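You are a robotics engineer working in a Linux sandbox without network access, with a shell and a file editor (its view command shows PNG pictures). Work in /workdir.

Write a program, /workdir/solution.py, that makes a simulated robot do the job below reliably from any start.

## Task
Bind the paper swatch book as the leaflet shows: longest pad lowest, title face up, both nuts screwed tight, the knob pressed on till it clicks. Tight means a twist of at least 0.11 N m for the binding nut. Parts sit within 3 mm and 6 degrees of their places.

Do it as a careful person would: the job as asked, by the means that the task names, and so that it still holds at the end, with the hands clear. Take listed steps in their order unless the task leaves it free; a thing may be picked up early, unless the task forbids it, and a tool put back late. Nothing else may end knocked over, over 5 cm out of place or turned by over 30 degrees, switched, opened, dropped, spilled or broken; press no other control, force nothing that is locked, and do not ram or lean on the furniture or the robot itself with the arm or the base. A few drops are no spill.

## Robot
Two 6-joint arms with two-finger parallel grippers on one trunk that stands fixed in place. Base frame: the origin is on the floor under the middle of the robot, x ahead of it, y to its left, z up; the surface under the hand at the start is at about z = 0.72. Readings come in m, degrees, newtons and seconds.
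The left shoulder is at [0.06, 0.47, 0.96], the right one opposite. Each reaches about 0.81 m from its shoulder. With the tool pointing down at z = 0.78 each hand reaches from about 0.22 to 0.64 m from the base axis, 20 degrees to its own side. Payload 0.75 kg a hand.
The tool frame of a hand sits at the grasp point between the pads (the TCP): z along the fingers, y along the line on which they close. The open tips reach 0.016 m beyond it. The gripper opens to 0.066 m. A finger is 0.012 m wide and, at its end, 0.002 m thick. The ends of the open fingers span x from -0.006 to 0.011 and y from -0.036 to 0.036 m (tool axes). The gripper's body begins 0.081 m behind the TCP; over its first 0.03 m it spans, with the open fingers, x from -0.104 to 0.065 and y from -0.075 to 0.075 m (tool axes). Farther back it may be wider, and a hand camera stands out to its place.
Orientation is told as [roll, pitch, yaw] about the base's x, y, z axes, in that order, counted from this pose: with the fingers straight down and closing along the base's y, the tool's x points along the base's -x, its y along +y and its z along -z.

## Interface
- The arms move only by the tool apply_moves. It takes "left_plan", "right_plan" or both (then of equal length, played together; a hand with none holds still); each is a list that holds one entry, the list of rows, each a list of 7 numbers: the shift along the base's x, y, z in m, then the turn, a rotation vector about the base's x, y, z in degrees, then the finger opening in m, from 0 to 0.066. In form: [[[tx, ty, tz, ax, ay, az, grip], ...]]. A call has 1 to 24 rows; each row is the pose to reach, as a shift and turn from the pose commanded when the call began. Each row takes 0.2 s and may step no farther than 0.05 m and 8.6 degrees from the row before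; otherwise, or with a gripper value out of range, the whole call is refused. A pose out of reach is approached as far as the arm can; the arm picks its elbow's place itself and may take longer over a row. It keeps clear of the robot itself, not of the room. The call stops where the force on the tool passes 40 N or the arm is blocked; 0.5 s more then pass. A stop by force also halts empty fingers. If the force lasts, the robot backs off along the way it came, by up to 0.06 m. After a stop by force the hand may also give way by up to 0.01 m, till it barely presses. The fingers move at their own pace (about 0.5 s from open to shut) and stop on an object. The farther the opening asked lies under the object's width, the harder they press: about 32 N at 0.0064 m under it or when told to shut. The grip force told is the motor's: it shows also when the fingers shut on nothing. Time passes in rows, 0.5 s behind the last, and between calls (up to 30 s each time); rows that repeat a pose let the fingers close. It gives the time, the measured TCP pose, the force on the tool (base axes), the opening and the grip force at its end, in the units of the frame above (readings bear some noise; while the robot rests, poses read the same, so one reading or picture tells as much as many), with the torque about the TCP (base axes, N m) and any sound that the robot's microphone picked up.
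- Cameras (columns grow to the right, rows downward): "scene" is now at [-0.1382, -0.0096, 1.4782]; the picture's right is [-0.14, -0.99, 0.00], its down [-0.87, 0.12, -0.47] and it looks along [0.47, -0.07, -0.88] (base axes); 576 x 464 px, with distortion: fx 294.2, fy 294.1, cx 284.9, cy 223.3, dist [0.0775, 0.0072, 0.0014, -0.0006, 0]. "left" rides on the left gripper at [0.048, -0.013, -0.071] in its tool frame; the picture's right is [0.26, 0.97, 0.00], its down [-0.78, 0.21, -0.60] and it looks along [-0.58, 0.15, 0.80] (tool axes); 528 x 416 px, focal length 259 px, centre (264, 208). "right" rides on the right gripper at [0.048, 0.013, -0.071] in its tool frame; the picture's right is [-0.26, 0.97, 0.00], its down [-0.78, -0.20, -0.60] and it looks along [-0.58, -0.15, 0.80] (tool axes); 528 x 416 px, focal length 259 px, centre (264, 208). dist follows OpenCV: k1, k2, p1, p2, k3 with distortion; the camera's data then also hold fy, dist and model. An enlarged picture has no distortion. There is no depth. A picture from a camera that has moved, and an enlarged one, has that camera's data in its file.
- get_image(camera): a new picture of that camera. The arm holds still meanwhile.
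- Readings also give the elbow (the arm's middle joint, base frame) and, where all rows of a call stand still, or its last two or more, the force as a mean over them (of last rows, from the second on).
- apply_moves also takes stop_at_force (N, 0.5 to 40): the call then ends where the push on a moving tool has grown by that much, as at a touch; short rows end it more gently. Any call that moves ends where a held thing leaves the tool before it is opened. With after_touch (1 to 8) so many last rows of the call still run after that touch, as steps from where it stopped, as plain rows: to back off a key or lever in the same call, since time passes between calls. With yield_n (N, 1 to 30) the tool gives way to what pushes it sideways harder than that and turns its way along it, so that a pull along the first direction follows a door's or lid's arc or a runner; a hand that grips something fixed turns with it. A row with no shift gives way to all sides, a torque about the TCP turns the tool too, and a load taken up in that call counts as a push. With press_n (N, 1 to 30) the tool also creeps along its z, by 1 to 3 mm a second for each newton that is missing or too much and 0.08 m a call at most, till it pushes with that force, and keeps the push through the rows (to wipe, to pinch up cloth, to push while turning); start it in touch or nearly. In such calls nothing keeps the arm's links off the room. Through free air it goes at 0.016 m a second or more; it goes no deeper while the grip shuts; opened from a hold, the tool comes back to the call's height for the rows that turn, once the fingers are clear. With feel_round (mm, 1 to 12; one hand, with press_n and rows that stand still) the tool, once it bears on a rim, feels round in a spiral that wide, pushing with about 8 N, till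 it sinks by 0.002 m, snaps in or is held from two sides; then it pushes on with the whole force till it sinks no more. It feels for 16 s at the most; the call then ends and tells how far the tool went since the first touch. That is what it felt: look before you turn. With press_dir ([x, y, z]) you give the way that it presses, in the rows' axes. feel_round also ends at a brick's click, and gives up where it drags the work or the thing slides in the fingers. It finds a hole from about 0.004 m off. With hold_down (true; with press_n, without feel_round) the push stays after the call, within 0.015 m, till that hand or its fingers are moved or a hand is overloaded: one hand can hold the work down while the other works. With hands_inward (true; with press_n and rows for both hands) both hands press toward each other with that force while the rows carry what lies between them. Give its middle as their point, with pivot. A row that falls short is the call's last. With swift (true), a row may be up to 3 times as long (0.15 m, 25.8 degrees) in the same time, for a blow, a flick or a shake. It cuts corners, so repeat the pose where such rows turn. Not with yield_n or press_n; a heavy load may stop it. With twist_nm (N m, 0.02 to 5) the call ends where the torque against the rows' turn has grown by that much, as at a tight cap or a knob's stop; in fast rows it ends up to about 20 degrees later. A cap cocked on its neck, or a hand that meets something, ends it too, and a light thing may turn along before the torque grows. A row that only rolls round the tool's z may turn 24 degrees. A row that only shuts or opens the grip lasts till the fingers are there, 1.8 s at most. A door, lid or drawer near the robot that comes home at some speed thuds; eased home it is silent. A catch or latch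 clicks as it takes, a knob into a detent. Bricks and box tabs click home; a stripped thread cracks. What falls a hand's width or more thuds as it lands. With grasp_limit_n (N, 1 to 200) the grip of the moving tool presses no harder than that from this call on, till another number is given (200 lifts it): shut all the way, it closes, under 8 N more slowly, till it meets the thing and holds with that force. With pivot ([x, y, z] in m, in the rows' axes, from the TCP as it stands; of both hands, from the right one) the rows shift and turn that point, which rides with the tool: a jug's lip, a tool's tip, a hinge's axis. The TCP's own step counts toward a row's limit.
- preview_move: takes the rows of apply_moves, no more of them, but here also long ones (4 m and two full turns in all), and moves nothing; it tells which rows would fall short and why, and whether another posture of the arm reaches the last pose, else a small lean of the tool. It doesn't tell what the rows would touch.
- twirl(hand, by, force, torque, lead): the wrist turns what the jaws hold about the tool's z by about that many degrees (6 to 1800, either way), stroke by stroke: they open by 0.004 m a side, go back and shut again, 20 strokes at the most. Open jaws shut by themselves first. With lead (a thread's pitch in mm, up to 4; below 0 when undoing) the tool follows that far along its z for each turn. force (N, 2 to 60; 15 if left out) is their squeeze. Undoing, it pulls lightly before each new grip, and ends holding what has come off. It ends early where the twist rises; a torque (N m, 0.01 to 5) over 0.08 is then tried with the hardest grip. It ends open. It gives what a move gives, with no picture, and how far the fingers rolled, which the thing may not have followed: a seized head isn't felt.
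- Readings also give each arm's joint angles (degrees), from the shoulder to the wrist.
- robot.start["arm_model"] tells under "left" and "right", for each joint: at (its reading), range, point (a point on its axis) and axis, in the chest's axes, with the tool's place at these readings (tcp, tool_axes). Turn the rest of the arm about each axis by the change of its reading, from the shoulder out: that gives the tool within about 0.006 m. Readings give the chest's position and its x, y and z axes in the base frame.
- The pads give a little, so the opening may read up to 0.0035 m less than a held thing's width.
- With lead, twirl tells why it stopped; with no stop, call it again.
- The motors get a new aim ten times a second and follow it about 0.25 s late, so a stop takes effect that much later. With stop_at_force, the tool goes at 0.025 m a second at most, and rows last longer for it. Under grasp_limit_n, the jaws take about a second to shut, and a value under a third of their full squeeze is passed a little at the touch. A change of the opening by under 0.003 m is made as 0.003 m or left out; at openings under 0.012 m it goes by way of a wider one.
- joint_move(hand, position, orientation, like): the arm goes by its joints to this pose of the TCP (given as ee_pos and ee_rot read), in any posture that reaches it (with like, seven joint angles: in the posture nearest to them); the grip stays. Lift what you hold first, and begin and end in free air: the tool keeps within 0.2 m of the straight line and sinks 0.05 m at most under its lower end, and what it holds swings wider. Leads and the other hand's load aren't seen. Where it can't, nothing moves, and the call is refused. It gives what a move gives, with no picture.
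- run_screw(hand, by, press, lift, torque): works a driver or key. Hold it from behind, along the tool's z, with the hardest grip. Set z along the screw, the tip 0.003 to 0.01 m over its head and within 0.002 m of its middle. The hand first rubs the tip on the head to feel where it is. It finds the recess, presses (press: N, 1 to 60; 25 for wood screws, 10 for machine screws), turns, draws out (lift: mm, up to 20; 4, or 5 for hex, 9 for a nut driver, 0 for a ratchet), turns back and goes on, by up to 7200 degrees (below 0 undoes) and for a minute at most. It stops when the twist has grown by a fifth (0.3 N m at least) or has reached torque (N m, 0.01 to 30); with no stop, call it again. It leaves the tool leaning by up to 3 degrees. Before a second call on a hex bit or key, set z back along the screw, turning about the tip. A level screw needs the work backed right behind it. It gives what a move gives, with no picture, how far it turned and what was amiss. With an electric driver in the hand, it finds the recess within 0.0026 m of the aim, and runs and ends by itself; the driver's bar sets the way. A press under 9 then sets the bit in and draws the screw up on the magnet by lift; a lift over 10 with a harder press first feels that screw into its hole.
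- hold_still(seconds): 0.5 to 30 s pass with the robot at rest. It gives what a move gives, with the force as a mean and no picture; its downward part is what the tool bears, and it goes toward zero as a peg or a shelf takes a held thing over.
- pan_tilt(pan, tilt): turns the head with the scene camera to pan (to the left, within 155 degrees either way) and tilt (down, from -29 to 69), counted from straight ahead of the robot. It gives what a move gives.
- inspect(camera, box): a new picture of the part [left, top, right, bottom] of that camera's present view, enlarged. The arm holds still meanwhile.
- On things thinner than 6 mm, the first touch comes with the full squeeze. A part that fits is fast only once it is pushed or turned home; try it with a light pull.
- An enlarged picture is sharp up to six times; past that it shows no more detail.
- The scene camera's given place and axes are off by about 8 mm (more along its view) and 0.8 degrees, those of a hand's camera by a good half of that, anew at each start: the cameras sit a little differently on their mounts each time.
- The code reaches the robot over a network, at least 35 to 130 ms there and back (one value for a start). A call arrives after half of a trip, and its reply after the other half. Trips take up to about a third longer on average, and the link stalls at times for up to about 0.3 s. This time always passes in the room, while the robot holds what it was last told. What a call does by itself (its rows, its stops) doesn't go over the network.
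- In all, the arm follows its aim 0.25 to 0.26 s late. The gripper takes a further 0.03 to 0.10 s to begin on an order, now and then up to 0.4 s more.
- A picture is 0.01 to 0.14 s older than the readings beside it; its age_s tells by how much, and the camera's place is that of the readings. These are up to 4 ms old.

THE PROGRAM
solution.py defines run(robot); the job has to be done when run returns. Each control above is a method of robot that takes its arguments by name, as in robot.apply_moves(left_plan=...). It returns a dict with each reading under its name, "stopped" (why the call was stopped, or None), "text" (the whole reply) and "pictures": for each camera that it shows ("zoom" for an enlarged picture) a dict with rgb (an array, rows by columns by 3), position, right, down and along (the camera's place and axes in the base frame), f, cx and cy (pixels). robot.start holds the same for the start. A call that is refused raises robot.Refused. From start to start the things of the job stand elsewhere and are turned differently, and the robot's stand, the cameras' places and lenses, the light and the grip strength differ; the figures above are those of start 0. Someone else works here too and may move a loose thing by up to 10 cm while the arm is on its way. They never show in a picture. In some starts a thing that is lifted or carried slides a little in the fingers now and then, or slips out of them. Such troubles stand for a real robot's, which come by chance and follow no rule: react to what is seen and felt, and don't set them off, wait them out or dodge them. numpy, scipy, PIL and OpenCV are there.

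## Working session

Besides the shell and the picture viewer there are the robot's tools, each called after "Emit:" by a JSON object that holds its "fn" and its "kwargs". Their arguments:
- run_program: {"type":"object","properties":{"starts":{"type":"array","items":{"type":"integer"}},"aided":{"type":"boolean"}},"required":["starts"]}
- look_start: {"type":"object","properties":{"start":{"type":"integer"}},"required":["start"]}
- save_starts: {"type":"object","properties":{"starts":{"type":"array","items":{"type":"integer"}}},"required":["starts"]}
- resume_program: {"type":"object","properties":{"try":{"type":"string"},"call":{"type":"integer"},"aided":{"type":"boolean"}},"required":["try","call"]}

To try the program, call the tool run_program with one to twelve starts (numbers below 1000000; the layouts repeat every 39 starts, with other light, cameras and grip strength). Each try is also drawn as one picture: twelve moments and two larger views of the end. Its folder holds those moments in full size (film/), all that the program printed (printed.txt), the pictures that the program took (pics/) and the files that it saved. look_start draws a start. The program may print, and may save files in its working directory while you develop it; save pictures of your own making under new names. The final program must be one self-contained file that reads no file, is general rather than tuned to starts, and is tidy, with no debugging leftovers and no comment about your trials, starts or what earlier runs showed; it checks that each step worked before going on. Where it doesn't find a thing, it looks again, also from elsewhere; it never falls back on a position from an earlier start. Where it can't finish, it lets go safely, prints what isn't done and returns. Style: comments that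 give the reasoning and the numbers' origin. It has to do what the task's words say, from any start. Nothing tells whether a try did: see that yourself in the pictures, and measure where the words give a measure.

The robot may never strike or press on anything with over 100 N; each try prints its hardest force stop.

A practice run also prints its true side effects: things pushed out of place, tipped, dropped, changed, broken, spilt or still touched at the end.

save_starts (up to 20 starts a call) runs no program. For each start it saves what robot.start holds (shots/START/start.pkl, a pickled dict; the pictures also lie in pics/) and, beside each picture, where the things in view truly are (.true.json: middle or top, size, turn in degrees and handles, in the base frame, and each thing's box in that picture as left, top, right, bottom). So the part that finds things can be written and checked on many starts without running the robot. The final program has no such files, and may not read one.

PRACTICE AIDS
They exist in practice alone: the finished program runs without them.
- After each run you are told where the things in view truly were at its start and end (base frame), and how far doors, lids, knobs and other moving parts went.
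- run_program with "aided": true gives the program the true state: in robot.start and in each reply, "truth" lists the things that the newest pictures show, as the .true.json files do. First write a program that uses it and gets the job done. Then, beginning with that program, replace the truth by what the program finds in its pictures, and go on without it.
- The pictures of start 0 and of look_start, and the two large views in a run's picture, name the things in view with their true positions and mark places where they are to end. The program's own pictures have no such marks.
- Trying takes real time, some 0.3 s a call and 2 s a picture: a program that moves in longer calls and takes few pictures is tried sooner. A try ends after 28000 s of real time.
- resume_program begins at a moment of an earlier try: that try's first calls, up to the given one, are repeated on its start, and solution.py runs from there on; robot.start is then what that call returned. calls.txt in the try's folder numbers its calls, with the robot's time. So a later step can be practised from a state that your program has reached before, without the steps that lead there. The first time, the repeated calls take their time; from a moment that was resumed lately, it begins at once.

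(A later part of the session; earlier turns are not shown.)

```bash
cd /workdir; cat src/e_kit.py src/f_plan.py
```

```text
# ------------------------------------------------------------------------------------- the kit

class Part:
    """A loose part: a sheet if it has a length, else a round one."""

    def __init__(self, name, outline, height, length=0.0, radius=0.0):
        self.name, self.outline, self.height, self.length, self.radius = name, outline, height, length, radius
        self.width = WIDTH if length else 2 * radius
        self.pose, self.set_on, self.screwed, self.fitted = None, False, 0.0, False
        self.middle = np.array([HEAD - length / 2 if length else 0, 0, 0])
        self.half = np.array([length, WIDTH if length else 0]) / 2
        reach = self.half + radius
        self.underside = self.middle + grid(np.linspace(-reach[0], reach[0], 3 + int(length / 0.012)),
                                            np.linspace(-reach[1], reach[1], 6 if length else 3), [0])
        self.corners = self.middle + grid((-reach[0], reach[0]), (-reach[1], reach[1]), (0, height))

    def solid(self, pose):
        return pose @ Pose(self.middle + self.height * UP), *self.half, self.radius

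    def riser(self):
        """The block that a sheet starts on; the short strip's lies crosswise."""
        half = (0.3 * self.length, RISER_HALF) if self.length > WIDTH else (RISER_HALF, 9 * MM)
        return self.pose @ Pose(self.middle), *half, 0

    def face_up(self, view, pose):
        """Only the cover's faces differ. Its gold letters are three times as red as the black round them."""
        pixels = view.project(pose(grid(*(np.arange(*span, MM) for span in TITLE), [self.height])))
        if self.name != "front cover" or view.clear(pixels).mean() < 0.8:
            return True
        black, gold = np.percentile(view.sample(view.rgb, pixels)[view.clear(pixels), 0], (20, 90))
        return gold > 1.6 * black

    def looks_right(self, view, pose):
        """Most of an outline can lie on something else. A sheet must end where its length says, a nut
        has a dark bore, and the knob is plain red-brown."""
        if self.length:
            share, in_view = support([view], pose, lambda eye: slab(eye, HEAD - self.length, HEAD, WIDTH / 2, self.height, 0)[2])
            return (share > 0.5 or in_view < 0.3) and self.face_up(view, pose)
        rim, centre = (view.colour(pose(circle(0, 0, self.height, r)[0])) for r in (5.5 * MM, MM))
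        bore = rim.sum() > 1.7 * centre.sum()
        return bore if self.outline is nut_outline else not bore and rim[0] > 1.08 * rim[1] > 1.08 * rim[2]


class Terrain:
    """The height of all that stands on the table, from solids (top's pose, half sizes, rounding)."""

    def __init__(self, solids):
        self.tops = np.array([solid[0].p for solid in solids])
        self.turns = np.exp(-1j * np.array([solid[0].yaw for solid in solids]))
        self.sizes = np.array([solid[1:] for solid in solids])

    def height(self, points, margin=0.0):
        """The highest top within `margin` of each point, seen from above."""
        local = ((points[..., None, :2] - self.tops[:, :2]) @ (1, 1j)) * self.turns
        gap = np.hypot(np.maximum(np.abs(local.real) - self.sizes[:, 0], 0),
                       np.maximum(np.abs(local.imag) - self.sizes[:, 1], 0)) - self.sizes[:, 2]
        return np.max(np.where(gap <= margin, self.tops[:, 2], 0), axis=-1)

    def room(self, points, margin):
        """How far the points could sink before one of them touches; below 0 they must rise."""
        return np.min(points[..., 2] - self.height(points, margin), axis=-1)


class Kit:
    """Where everything lies, as last seen."""

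    def __init__(self):
        self.sheets = [Part(name, sheet_outline(length, thick), thick, length) for name, length, thick in SHEETS]
        self.nuts = [Part(name + " nut", nut_outline, NUT[-1, 1], radius=NUT[0, 0]) for name in ("first", "second")]
        self.knob = Part("knob", knob_outline, KNOB_HEAD[-1, 1], radius=KNOB_HEAD[:, 0].max())
        self.cover, self.strip = self.sheets[-2:]
        self.parts = self.sheets + self.nuts + [self.knob]
        self.jig = self.book = None          # the back cover is loose in its jig
        self.risers = []

    def terrain(self, without=None, loose=True):
        jig, book = self.jig, self.book
        return Terrain(
            [(jig.raised(-BOARD_THICK), 2, 2, 0), (jig @ Pose((BOARD_X, 0, 0)), *BOARD_HALF, 0),
             (jig @ Pose((JIG_X, 0, JIG_TOP)), *JIG_HALF, 0), (book @ Pose((PIN_X, 0, PIN_TOP)), 0, 0, PIN_R),
             (book @ Pose((JIG_X, 0, BACK_TOP)), BACK_LENGTH / 2, WIDTH / 2, 0), (Pose((0, 0, STAND_Z)), STAND_X, 1, 0)]
            + [(book @ Pose((0, y, POST_TOP)), 0, 0, POST_R) for y in (-HOLE_Y, HOLE_Y)] + self.risers
            + [part.solid(book @ self.seat(part) if part.fitted else part.pose) for part in self.parts
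               if part.fitted or (loose and part.pose and part is not without)])

    def seat(self, part):
        """Where the part is to end, in the book's frame."""
        if part is self.knob:
            return Pose((PIN_X, 0, BACK_TOP))
        below = self.sheets[:self.sheets.index(part)] if part.length else self.sheets
        # The hand comes from the right, so the left nut goes first and is not in its way.
        y = 0 if part.length else HOLE_Y if part is self.nuts[0] else -HOLE_Y
        return Pose((0, y, BACK_TOP + sum(sheet.height for sheet in below)))

    def find_sheets(self, views, board):
        """The first sight of the sheets, on their risers. Each pair of holes can belong to only one of them."""
        plan = Plan(views, board + RISER_TOP + self.sheets[0].height)
        pairs = plan.hole_pairs(0.25)
        found = [[plan.sheet_at(pair, sheet.length) for pair in pairs] for sheet in self.sheets]
        for i, j in zip(*linear_sum_assignment([[score for score, _ in row] for row in found], maximize=True)):
            score, pose = found[i][j]
            self.sheets[i].pose = pose.raised(-self.sheets[0].height) if score > 0.6 else None
        return [sheet for sheet in self.sheets if sheet.pose]

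    def find_book(self, views):
        """The jig is in line with the sheets on the kit's board; the posts tell which end is which."""
        sheets = [sheet for sheet in self.sheets if sheet.pose]
        board, yaw = sheets[0].pose.p[2] - RISER_TOP, np.median([sheet.pose.yaw for sheet in sheets])
        self.risers = [sheet.riser() for sheet in sheets]
        plan = Plan(views, board + JIG_TOP)
        points, ways = back_outline(np.array([JIG_X, 0, 1]))
        found = []
        for middle in plan.peaks(plan.match((points - (JIG_X, 0, 0)) @ rot_z(-yaw), ways @ rot_z(-yaw)), 0.2)[:3]:
            for turn in (0, np.pi):
                pose = flat(*middle[:2], board, yaw + turn) @ Pose((-JIG_X, 0, 0))
                pose = fit(views, pose, back_outline, doubt_of(4 * MM, 0, 2 * DEG))
                found.append((support(views, pose, back_outline)[0] + support(views, pose, posts_outline(POST_TOP))[0], pose))
        score, pose = max(found, key=first, default=(0, None))
        if score < 0.7:
            raise Lost("the back cover is not seen")
        self.jig = self.book = pose

    def find_round(self, part, views, area=WORKSPACE):
        """Look for a nut or the knob, standing on whatever there is in this area."""
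        terrain, found = self.terrain(), []
        heights = terrain.height(grid(*(np.arange(*span, 10 * MM) for span in area.T), [0]))
        for ground in terrain.tops[:2, 2] if area is WORKSPACE else np.unique(np.round(heights / (3 * MM))) * 3 * MM:
            for top in Plan(views, ground + NUT[-1, 1], area).rings(part.radius, 0.25)[:8]:
                pose = Pose((*top[:2], terrain.height(top)))
                if abs(pose.p[2] - ground) < 3.5 * MM and not self.taken(pose):
                    found.append(self.judge(part, pose, views, doubt_of(4 * MM, 0.5 * MM)))
        score, pose = max(found, key=first, default=(0, None))
        part.pose = pose if score > 0.65 else None

    def find_sheet(self, sheet, views, area):
        """Look for a sheet however it may have fallen: flat, aslant on something, or leaning on the posts."""
        plan, terrain, found = Plan(views, TABLE_Z, area, 33), self.terrain(), []
        threaded = [self.book([(0, HOLE_Y, z), (0, -HOLE_Y, z)]) for z in np.arange(self.seat(sheet).p[2], POST_TOP, 2 * MM)]
        tops = sorted((plan.sheet_at(pair, sheet.length) for pair in plan.hole_pairs(0.2) + threaded), key=first, reverse=True)
        for top in [top for _, top in tops if not self.taken(top)][:4]:
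            score, pose = self.judge(sheet, top @ Pose(-sheet.height * UP), views, doubt_of(3 * MM, 3 * MM, 3 * DEG, 4 * DEG))
            # Nothing sinks into what it lies on. On the stack, the edges of other sheets can make it look so.
            if np.percentile(pose(sheet.underside)[:, 2] - terrain.height(pose(sheet.underside)), 10) > -3 * MM:
                found.append((score, pose))
            level = flat(*pose.p[:2], terrain.height(pose(sheet.middle)), pose.yaw)
            if np.percentile(terrain.height(level(sheet.underside)), 90) < level.p[2] + 2 * MM:
                score, level = self.judge(sheet, level, views, doubt_of(3 * MM, 0.3 * MM, 3 * DEG))
                found.append((score + 0.05, level))          # of near equals, lying flat is the likelier
        score, pose = max(found, key=first, default=(0, None))
        sheet.pose = pose if score > 0.6 else None

    def taken(self, pose):
        return any(part.pose and not part.fitted and np.linalg.norm((part.pose.p - pose.p)[:2]) < 8 * MM for part in self.parts)

    def is_on(self, part):
        """Whether the part is where only the posts or the pin can have let it come. A sheet must also be down."""
        off, marks = (self.book @ self.seat(part)).inv() @ part.pose, np.array([(0, 0, 0), part.middle])
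        # Hanging from the posts' shoulder would tilt the cover by 4 degrees, and each pad by 7 or more.
        return (np.linalg.norm((off(marks) - marks)[:, :3 if part.length else 2], axis=1).max() < 7 * MM
                and off.tilt < (2.4 if part is self.cover else 5) * DEG)

    @staticmethod
    def judge(part, pose, views, doubt):
        """The part's outline fitted to its best views from this pose on, and its support there."""
        views = [view for view in views if unit(view.camera.p - pose.p)[2] > 0.55 and support([view], pose, part.outline)[1] > 0.6]
        views = sorted(views, key=lambda view: np.linalg.norm(view.camera.p - pose.p))[:4]
        if not views:
            return 0, pose
        pose = fit(views, pose, part.outline, doubt)
        each = [(view, fit([view], pose, part.outline, np.minimum(doubt, doubt_of(MM, 0, DEG)), MM)) for view in views]
        return np.median([support([view], own, part.outline)[0] * part.looks_right(view, own)
                          for view, own in each]), pose



# ------------------------------------------------------------------------------------ planning

# The underside of the gripper's body in the tool's frame, from side views: rail, camera and rear block.
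BODY = MM * np.array([(x, y, z) for half, side_view in (
    (75, [(-22, -70), (-11, -70), (0, -70), (11, -70), (22, -70), (22, -85), (22, -100)]),
    (22, [(42, -64), (52, -64), (62, -64), (65, -76), (65, -88), (65, -100), (65, -111)]),
    (22, [(x, -85) for x in range(-34, -105, -10)] + [(-111, -95), (-118, -104)]))
    for x, z in side_view for y in np.linspace(-half, half, 1 + half // 5)])
HOVER = 30 * MM                          # over a grip: clear of the highest loose part
OVERLAP = 2.5 * MM                       # of the fingertips beyond a sheet's underside, where there is room
STRETCHED = 0.568                        # shoulder to wrist: beyond this, the joints' friction spoils small moves
LEANS = [lean * DEG for lean in (0, 10, 15, 20, 25, 30, 35, 40, -10)]
FAR_LEANS = [lean * DEG for lean in (37.5, -30, -35, -40, -45)]     # camera low: it sees badly, but reaches farthest

# `pose` is the part's, turned to suit if it is round; `hold` is the tool in the part's frame.
Grip = namedtuple("Grip", "cost arm pose hold opening")


def finger_cloud(opening):
    return np.vstack([finger_points(opening, side, MM * np.array([0, 4, 8, 13, 20, 30, 45, 60])) for side in (-1, 1)])


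def hold_of(x, heading, lean, lowest, middle):
    """The tool with its lowest corner at height `lowest`, and the fingers' middle over x at height `middle`."""
    z = lowest + TIP_HALF * abs(np.sin(lean))
    return hand_pose((x + np.cos(heading) * (middle - z) * np.tan(lean), 0, z), heading, lean)


def lowest_of(tool):
    return tool(finger_points(0, 1, [0]))[:, 2].min()


class Planner:
    """Chooses how a part is held, and where it is laid down on the way if one grip won't do."""

    def __init__(self, kit, arms, part):
        self.kit, self.arms, self.part, self.terrain = kit, arms, part, kit.terrain(without=part)
        self.turns = [0, np.pi] if part is kit.strip else [0] if part.length else np.arange(-180, 180, 7.5) * DEG
        # Wide open leaves most room for error; less has to do beside a neighbour.
        self.openings = (OPEN, WIDTH + 8 * MM) if part.length else (part.width + 14 * MM, part.width + 7 * MM)
        self.clouds = {opening: finger_cloud(opening) for opening in (*self.openings, part.width)}
        # The leaflet leans back behind the kit, so the gripper's body goes little farther than the parts.
        self.farthest = max(kit.jig((0.17, 0, 0))[0], part.pose.p[0] + 15 * MM)

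    def holds(self, final):
        """Holds with their costs. Threading wants a hold by the holes, ferrying one at the middle."""
        part = self.part
        if not part.length:
            # The knob's head is pinched close to the fingertips: higher up they squeeze it out. Beside
            # the board's edge only a high hold has room, but that is too shaky for threading.
            heights = MM * np.array([(6.5, 13.3), (9, 13.3)] if part is self.kit.knob else [(3.5, 9), (6.5, 10.5), (9, 11.5)])
            return [(min((lean / DEG - 21) ** 2 / 400, 3) + 1.5 * i, hold_of(0, 0, lean, *height))
                    for lean in (LEANS if final else LEANS + FAR_LEANS) for i, height in enumerate(heights[:1] if final else heights)]
        best = max(-5 * MM, part.middle[0]) if final else part.middle[0]
        places = [x for x in best + MM * np.array([0, -15] if final else [0, 22, -22, 44, -44])
                  if abs(x - part.middle[0]) < part.length / 2 - 10 * MM]
        # A sheet that lies flat leaves the fingertips only its thickness to hold on to. The cover's seat is
        # just under the posts' shoulder, so there the fingertips must not keep it as high.
        overlap = MM if final and part is self.kit.cover else OVERLAP
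        return [((lean / DEG - 17) ** 2 / 400 + abs(x - best) / (15 * MM if final else 60 * MM)
                 + (final and heading > 0) + 2.5 * (lowest == 0), hold_of(x, heading, lean, lowest, part.height / 2))
                for x in places for heading in (0, np.pi) for lean in LEANS for lowest in (-overlap, 0)]

    def strain(self, arm, tool, opening):
        """The cost of having the tool here; infinite if it has no room."""
        body, slope = tool(BODY), abs(tool.R[2, 1])
        beyond = max(0, body[:, 0].max() - self.farthest) / (15 * MM)
        # Beside a sheet that lies aslant, the lower finger meets the ground early and follows it as it shuts.
        fingers = np.vstack([tool.raised(slope * (2 * MM + (each - self.part.width) / 2))(self.clouds[each])
                             for each in (opening, self.part.width)])
        if self.terrain.room(fingers, 1.5 * MM) < -2 * MM or self.terrain.room(body, 5 * MM) < 3 * MM or beyond > 2:
            return np.inf
        tight = (sum(cost for margin, cost in ((3.5 * MM, 12), (8 * MM, 1)) if self.terrain.room(fingers, margin) < -0.6 * MM)
                 + 3 * (self.terrain.room(body, 12 * MM) < 10 * MM) + 2 * self.stacked(tool, opening))
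        wrist = np.linalg.norm(arm.chain.wrist(tool))
        stretch = (max(0, wrist - 0.54) / 0.04) ** 2 + (max(0, wrist - STRETCHED) / 0.007) ** 2
        return stretch + beyond ** 2 + tight + 0.5 * (opening != self.openings[0]) + (arm.joints_for(tool)[4] < 20 * DEG)

    def stacked(self, tool, opening):
        """Whether the sheet lies in line on another one, which the open fingers pass and would pinch too."""
        between = self.terrain.room(tool(self.clouds[self.part.width]), 2 * MM)
        return bool(self.part.length) and between < 0.5 * MM and between < self.terrain.room(tool(self.clouds[opening]), 0) - MM

    def grip(self, arm, pose, hold):
        """The best way for this arm to hold the part like this at this pose."""
        best = Grip(np.inf, arm, pose, hold, OPEN)
        for turned in (pose @ Pose(R=rot_z(turn)) for turn in self.turns):
            tool = turned @ hold
            if arm.reaches(tool) and arm.reaches(tool.raised(HOVER)):
                best = min(best, *(Grip(self.strain(arm, tool, opening), arm, turned, hold, opening)
                                   for opening in self.openings), key=first)
        return best

    def legs(self, pose, final):
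        """The grips that work at this pose, each with its whole cost, cheapest first."""
        legs = [(cost, self.grip(arm, pose, hold)) for cost, hold in self.holds(final) for arm in self.arms]
        return sorted([(cost + grip.cost, grip) for cost, grip in legs if grip.cost < np.inf], key=first)

    def best_leg(self, legs, pose, bound=np.inf):
        """Of these the cheapest that also works at `pose`: its cost, the grip there and its own."""
        best = (bound, None, None)
        for cost, own in legs:
            if cost >= best[0]:
                break
            grip = self.grip(own.arm, pose, own.hold)
            best = min(best, (cost + grip.cost, grip, own), key=first)
        return best

    def spots(self):
        """Poses in which the part lies safely on the board, a riser or the book; the more central ones first."""
        part, fixed, found = self.part, self.kit.terrain(loose=False), []
        step = 10 * MM if part.length else 24 * MM
        middles = self.kit.jig((BOARD_X, 0, 0) + grid(*(np.arange(-half, half, step) for half in BOARD_HALF), [0]))
        middles[:, 2] = fixed.height(middles)
        bearing = fixed.height(middles[:, None] + circle(0, 0, 0, 14 * MM, 8)[0]).min(1) > middles[:, 2] - MM
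        highest = self.kit.jig.p[2] + (POST_TOP if part.length else MM)
        middles = middles[bearing & (middles[:, 2] > self.kit.jig.p[2] - MM) & (middles[:, 2] < highest)]
        for yaw in self.kit.jig.yaw + np.arange(-135, 181, 45) * DEG if part.length else [0]:
            free = self.terrain.room(middles[:, None] + (part.underside - part.middle) @ rot_z(-yaw), 9 * MM) > -MM
            found += [flat(*middle, yaw) @ Pose(-part.middle) for middle in middles[free]]
        return sorted(found, key=lambda spot: abs(spot(part.middle)[1]))

    def plan(self):
        """The grip to take the part with, the grip that it is let go in, and whether that is at its seat."""
        part, seat = self.part, self.kit.book @ self.kit.seat(self.part)
        lasts = self.legs(seat.raised(OVERLAP + MM), True)
        cost, take, give = self.best_leg(lasts, part.pose)
        # A second grip is one more chance to go wrong: only a very awkward direct way is worse.
        if cost > 5:
            _, ferry, spot = self.relay(self.legs(part.pose, False), lasts, cost - 3)
            if ferry:
                return ferry, spot, False
        if not take:
            raise Impasse("no way found to bring the %s to its place" % part.name)
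        return take, give, True

    def aside(self, arm):
        """A grip in which the arm can lay down what it holds, as near by as may be."""
        best = (np.inf, None)
        for way, spot in sorted(((np.linalg.norm(spot.p - arm.tool.p) / 0.1, spot) for spot in self.spots()), key=first):
            if way < best[0]:
                grip = self.grip(arm, spot.raised(OVERLAP), arm.held.inv())
                best = min(best, (way + grip.cost, grip), key=first)
        if not best[1]:
            raise Trouble("no free spot to lay the %s on" % self.part.name)
        return best[1]._replace(pose=best[1].pose.raised(-OVERLAP))

    def strokes(self):
        """The arm, the hold, and the first and last turn about the post for the best stroke on a nut.

        A far post is reached only by a leaning tool, and then the whole wrist has to swing round
        it. With the camera toward the shoulder, the last joint stays in the middle of its range.
        """
        seat, found = self.kit.book @ self.kit.seat(self.part), []
        for arm, lean in itertools.product(self.arms, LEANS):
            hold = hold_of(0, 0, -lean, 4 * MM, 9 * MM)
            middle = np.arctan2(*(arm.chain.shoulder - seat.p)[1::-1]) - seat.yaw

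            def free(turn):
                tool = seat @ Pose(R=rot_z(turn)) @ hold
                return (arm.reaches(tool) and arm.reaches(tool.raised(HOVER)) and np.linalg.norm(arm.chain.wrist(tool)) < STRETCHED
                        and self.terrain.room(tool(self.clouds[self.openings[1]]), 1.5 * MM) > 2 * MM)

            for usable, turns in itertools.groupby(middle + np.linspace(82.5, -82.5, 23) * DEG, free):
                if usable:
                    turns = list(turns)
                    found.append((turns[0] - turns[-1] - abs(lean), arm, hold, turns[0], turns[-1]))
        if not found:
            raise Impasse("no way found to turn the %s" % self.part.name)
        return max(found, key=first)[1:]

    def relay(self, firsts, lasts, bound):
        """The best spot that one of the `firsts` can lay the part on, and one of the `lasts` take it from."""
        best = (bound, None, None)
        for spot in self.spots() if firsts else []:
            turned = abs(np.angle(np.exp(1j * (spot.yaw - self.kit.jig.yaw)))) / 3 * bool(self.part.length)
            onward, again, _ = self.best_leg(lasts, spot, best[0] - turned - firsts[0][0])
            if again:
                # It is let go from just above, so that the fingertips stay off the ground.
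                cost, give, take = self.best_leg(firsts, spot.raised(OVERLAP), best[0] - turned - onward)
                if give:
                    best = (cost + onward + turned, take, give._replace(pose=give.pose.raised(-OVERLAP)))
        return best
```

```bash
cd /workdir; sed -n 1,260p src/g_job.py
```

```text
# ------------------------------------------------------------------------------------- the job

# Fingertips' x, y, z, heading outward and lean for each hand's survey, on the left. The views overlap
# and differ in height, roll and lean, so that each joint's offset shows in them.
SURVEY = [(0.34, 0.30, 0.90, 180, 0), (0.36, 0.28, 0.88, 80, 0), (0.37, 0.08, 0.91, -5, 18), (0.42, 0.20, 0.82, 0, 10),
          (0.48, 0.10, 0.90, -12, 30), (0.58, 0.20, 0.89, -8, 32), (0.47, 0.24, 0.92, 0, 28), (0.56, 0.36, 0.90, 30, 28),
          (0.45, 0.38, 0.91, 50, 25), (0.33, 0.38, 0.91, 40, 18)]
# Sideways offsets for the successive tries at getting a hole over a post's tip or shoulder.
PECKS = 0.7 * MM * np.array([(0, 0), (0, 0), (-1, 0), (0, 0), (0, -1), (0, 1), (1, 0), (-1, -1), (-1, 1), (1, -1), (1, 1), (0, 0)])
# From where a lost part is looked at, in two rounds.
SIDES = [(0.05, 0), (-0.02, 0.07), (-0.02, -0.07)], [(-0.09, 0), (0.06, -0.08), (0.06, 0.08)]
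PARK = (0.27, 0.41, 0.95, 15, 8)


def on_own_side(arm, x, y, z, heading, lean):
    return hand_pose((x, y * arm.side, z), heading * arm.side * DEG, lean * DEG)


class Job:
    def __init__(self, robot):
        self.robot, self.kit = robot, Kit()
        self.arms = [Arm(robot, name) for name in ("left", "right")]
        self.active, self.doubts = None, []

    # ---- moving about

    def use(self, arm):
        """One hand works at a time; the other waits out of its way and out of its pictures."""
        if self.active not in (None, arm):
            self.travel(self.active, on_own_side(self.active, *PARK))
        self.active = arm

    def travel(self, arm, goal):
        """Rise, move over by the joints' shortest way, and sink: as low as is safe, in case the load falls."""
        terrain = self.kit.terrain(without=arm.part)
        points = np.vstack([finger_cloud(arm.reading("grip_width")), BODY] + ([arm.held(arm.part.underside)] if arm.part else []))
        start, end = arm.q, arm.joints_for(goal)
        n = 1 + int(max(np.linalg.norm(goal.p - arm.tool.p) / (25 * MM), np.abs(end - start).max() / (6 * DEG)))
        tools = [arm.tool_at(start + (end - start) * i / n) for i in range(n + 1)]
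        heights = maximum_filter([max(tool.p[2] - terrain.room(tool(points), 14 * MM) + 14 * MM, z)
                                  for tool, z in zip(tools, np.linspace(arm.tool.p[2], goal.p[2], n + 1))], 5)
        path = [tool.raised(z - tool.p[2]) for tool, z in zip(tools, heights)]
        if arm.adrift:
            arm.straight(path[0])
            arm.go(path[0])
        # The arm trails its rows and would cut the corners, so it pauses at both.
        arm.follow([path[0]] * 2 + path + [path[-1], goal])

    # ---- looking

    def survey(self):
        """Calibrate the arms and find the kit; if that fails, with more views from other places."""
        kit, views = self.kit, []
        for arm in self.arms:
            arm.go(on_own_side(arm, *PARK))
        for shift in (0, 0, 0), (0, -0.04, -0.02), (-0.03, 0.04, 0.02):
            for arm in self.arms:
                for pose in SURVEY:
                    arm.go(on_own_side(arm, *pose).shifted(shift))
                    views.append(arm.look())
                arm.go(on_own_side(arm, *PARK))
                seat_camera(arm, views[-len(SURVEY):])
            with suppress(Lost):
                refine_calibration(self.arms, views, kit.find_sheets(views, calibrate(self.arms, views)))
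                kit.find_book(views)
                for part in kit.nuts + [kit.knob]:
                    kit.find_round(part, views)
                return
        raise Impasse("the kit was not found")

    def look_at(self, point):
        """A view of this point, if a hand can take one; rather by the hand that is at work."""
        arms = sorted(self.arms, key=lambda arm: arm is not self.active)
        for arm, lean, turn, back in itertools.product(arms, (25, 10, 38), (25, -25, 60, -60), (0.04, 0.1)):
            heading = np.arctan2(*(point - arm.chain.shoulder)[1::-1]) + turn * DEG
            tool = hand_pose((*point[:2], TABLE_Z + 0.13) - rot_z(heading) @ (back, 0, 0), heading, lean * DEG)
            if arm.reaches(tool) and tool(BODY)[:, 0].max() < self.kit.jig((0.2, 0, 0))[0]:
                self.use(arm)
                self.travel(arm, tool)
                if arm.opening < OPEN:
                    arm.fingers(OPEN)
                yield arm.look()
                return

    def search(self, part, around):
        """Find a part anew: where it was, from more and more sides, then all over the table."""
        find = self.kit.find_sheet if part.length else self.kit.find_round
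        centres = grid((0.32, 0.48, 0.64), np.arange(-0.54, 0.4, 0.18), [0])
        if around is not None:
            centres = [around] + sorted(centres, key=lambda centre: np.linalg.norm(centre - around))
        for centre in centres:
            views = []
            for offsets in SIDES if centre is around else SIDES[:1]:
                views += [view for offset in offsets for view in self.look_at(centre + (*offset, 0))]
                find(part, views, centre[:2] + [[-0.16], [0.16]])
                note("search", part, part.pose, len(views))
                if part.pose:
                    part.set_on = self.kit.is_on(part)
                    return
        raise Impasse("the %s was not found" % part.name)

    def confirm(self, arm, part, reach):
        """Measure a lying part from close by; it may have been moved."""
        view = arm.look()
        doubt = doubt_of(reach, 0.7 * MM, 3 * DEG * bool(part.length), 2 * DEG * (part.pose.tilt > DEG))
        starts = [part.pose, scan(view, [part.pose], part.outline, square(2 * reach, 0.5 * MM))]
        share, pose = best_fit([view], starts, part.outline, doubt, reach)
        note("confirm", part, pose, share)
        if share < 0.55:
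            raise Lost("the %s is not where it was seen" % part.name)
        if not part.face_up(view, pose):
            raise Lost("the title of the %s does not show" % part.name)
        part.pose = pose

    def measure_held(self, arm, views):
        """Where the part sits in the fingers. They fix it sideways, but it may slide, and a sheet may swing."""
        part, expected = arm.part, arm.tool @ arm.held
        if part.length:
            starts = [expected @ Pose((slide * MM, 0, 0), rot_y(swing * DEG))
                      for swing in (0, -8, 8, -18, 18) for slide in (0, -5, 5)]
            share, pose = best_fit(views, starts, part.outline, np.array([3 * MM, 0.7 * MM, 1.5 * MM, DEG, 4 * DEG, DEG]))
        else:
            # Only two short arcs of a round part show, and a wide search would take the edges behind for them.
            start = scan(views[0], [expected], part.outline, MM / 4 * grid(range(-28, 29), range(-8, 9), [0]))
            share, pose = best_fit(views, [start, expected], part.outline, np.array([3, 0.7, 0.1, 0, 0, 0]) * MM, MM)
        note("held", part, pose, share, (arm.tool @ arm.held).inv() @ pose)
        if share < 0.5:
            raise Trouble("the %s is not seen in the fingers" % part.name)
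        arm.held = arm.tool.inv() @ pose

    def measure_book(self, view, part, level=False):
        """Locate the posts or the pin that this part goes on: the back cover shifts in its jig."""
        kit = self.kit
        sides = () if part is kit.knob else (-1,) if part is kit.nuts[1] else (-1, 1)
        outline = posts_outline(POST_TOP - kit.seat(part).p[2], sides) if sides else pin_outline
        # Only two posts tell the turn and, by their spacing, the distance.
        both = len(sides) == 2 and not level
        poses = [kit.book @ flat(0, 0, z * MM, yaw * DEG) for z, yaw in grid((-1.5, 0, 1.5), (-0.7, 0, 0.7)) if both or z == yaw == 0]
        book = scan(view, poses, outline, square(8 * MM, MM / 3))          # the two arms disagree by up to 5 mm
        book = fit([view], book, outline, doubt_of(MM, MM * both, 0.5 * DEG * both), 0.6 * MM)
        share, in_view = support([view], book, outline)
        note("book", part, book, share, in_view)
        if share < 0.6 or in_view < 0.3:
            raise Trouble("the place for the %s is not seen" % part.name)
        kit.book = book

    # ---- taking and setting down

    def take(self, part, grip):
        arm, part.pose = grip.arm, grip.pose
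        self.use(arm)
        arm.fingers(grip.opening)
        self.travel(arm, (part.pose @ grip.hold).raised(HOVER))
        self.confirm(arm, part, 5 * MM)
        arm.settle(part.pose @ grip.hold.raised(part.height + 7 * MM - lowest_of(grip.hold)), 1.3 * MM)
        self.confirm(arm, part, 3 * MM)
        tool, planner = part.pose @ grip.hold, Planner(self.kit, self.arms, part)
        if part.pose.tilt < 3 * DEG and planner.stacked(tool.raised(-2 * MM), grip.opening):
            self.skim(arm, part, grip)
        else:
            if part.length and planner.terrain.room(tool(finger_cloud(grip.opening)), 0) < MM:
                arm.touch_down(tool)                         # a sheet that lies flat needs all the depth there is
            elif abs(arm.straight(tool)) > 1.2 * MM:
                arm.straight(tool)
            self.confirm(arm, part, 3 * MM)
        # Gently first, so that the part is centred and not squeezed out.
        arm.fingers(0, 8)
        width = arm.fingers(0)
        note("grip", part, width, (arm.tool @ grip.hold.inv()).inv() @ part.pose)
        if abs(width - part.width + MM) > 2 * MM:
            raise Lost("the fingers closed to %.1f mm on the %s" % (width / MM, part.name))
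        off = (grip.hold @ arm.tool.inv() @ part.pose).p
        arm.part, arm.held = part, grip.hold.inv() @ Pose((off[0], 0, off[2]))

    def skim(self, arm, part, grip):
        """Set the fingers round a sheet that lies on another, which they must not pinch too.

        Pictures do not tell the height well enough for that, so the fingertips first feel the top face.
        """
        def tool(depth):
            return (part.pose @ grip.hold).raised(part.height - lowest_of(grip.hold) - depth)

        arm.fingers(WIDTH - 10 * MM)                         # on the face, and yet clear of the posts
        arm.touch_down(tool(0))
        part.pose = part.pose.raised(arm.miss(tool(0))[2])
        note("skim", part, part.pose, arm.reading("ft_force"))
        arm.straight(tool(-7 * MM))
        arm.fingers(grip.opening)
        arm.settle(tool(-2 * MM), 0.9 * MM)
        arm.creep(tool(0.65 * part.height))
        note("skim", arm.miss(tool(0)) / MM)

    def let_go(self, arm, opening):
        """Open the fingers and draw them straight up."""
        arm.release()
        arm.fingers(opening)
        arm.straight(arm.tool.raised(HOVER), True)

    def lay_down(self, arm, grip):
        part = arm.part
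        self.travel(arm, grip.pose.raised(20 * MM) @ arm.held.inv())
        with suppress(Trouble):                              # unseen, it still has to be put down
            self.measure_held(arm, [arm.look()])
        tool = grip.pose @ arm.held.inv()
        arm.settle(tool.raised(8 * MM), 1.3 * MM)
        ground = self.kit.terrain(without=part).room(tool(finger_cloud(part.width)), 3 * MM)
        arm.straight(tool.raised(max(0.5 * MM - ground, 0 if part.length else -MM)))
        self.let_go(arm, grip.opening)
        part.pose = grip.pose

    # ---- fitting

    def thread(self, arm, grip):
        """Bring the held part's holes over their posts or pin, and slide it down as far as it goes by itself."""
        part, kit = arm.part, self.kit
        seat = Pose(kit.seat(part).p, kit.book.R.T @ grip.pose.R)
        top = (PIN_TOP if part is kit.knob else POST_TOP) - seat.p[2]

        def tool_for(height, x=0.0, y=0.0):
            return kit.book @ seat @ Pose((x, y, height)) @ arm.held.inv()

        def height():
            return ((kit.book @ seat).inv() @ arm.tool @ arm.held).p[2]

        def is_in():
            return height() < top - 2.3 * MM

        def place():
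            return ((kit.book @ seat).inv() @ arm.tool @ arm.held).p

        def line_up(move):
            # Just short of the posts, one picture shows both: the camera's errors drop out.
            back = (HEAD if part.length else part.radius) + 12 * MM
            move(tool_for(top + 8 * MM, -back))
            close = arm.look((kit.book @ seat)((-back / 2, 0, top)), 3 if part is kit.knob else 2.2)
            self.measure_held(arm, [close, arm.look()] if part.length > 30 * MM else [close])
            close.hide((arm.tool @ arm.held)(part.corners))
            self.measure_book(close, part, felt)
            arm.straight(tool_for(top + 11 * MM), True)

        def enters(offset):
            """The chamfers catch a hole from 1.4 mm off. A miss shows as the hand staying up."""
            arm.settle(arm.tool_at(arm.joints_for(tool_for(top, *offset)) - arm.nod(4 * MM)), 0.9 * MM)
            note("hover", (place() - top * UP) / MM, arm.miss(arm.tool_at(arm.joints_for(tool_for(top, *offset)) - arm.nod(4 * MM))) / MM)
            arm.dip(height() - top + (5.5 * MM if part.length else 3.5 * MM))
            note("touched", (place() - top * UP) / MM, arm.reading("ft_force"))
            # A straight push helps it over the chamfer. It is taken off again before the hand rises:
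            # a nut that dropped into its thread just then would lift the book.
            arm.push((3, 5, 0), is_in)
            return is_in()

        felt = False
        line_up(lambda tool: self.travel(arm, tool))
        if not part.length:
            # Pictures tell a round part's height badly, so its foot first feels for the tip, beside the bore.
            arm.settle(tool_for(top + 6 * MM, 0, 5 * MM), 1.3 * MM)
            arm.touch_down(tool_for(top + MM, 0, 5 * MM))
            note("felt", part, (place() - top * UP) / MM, arm.reading("ft_force"))
```

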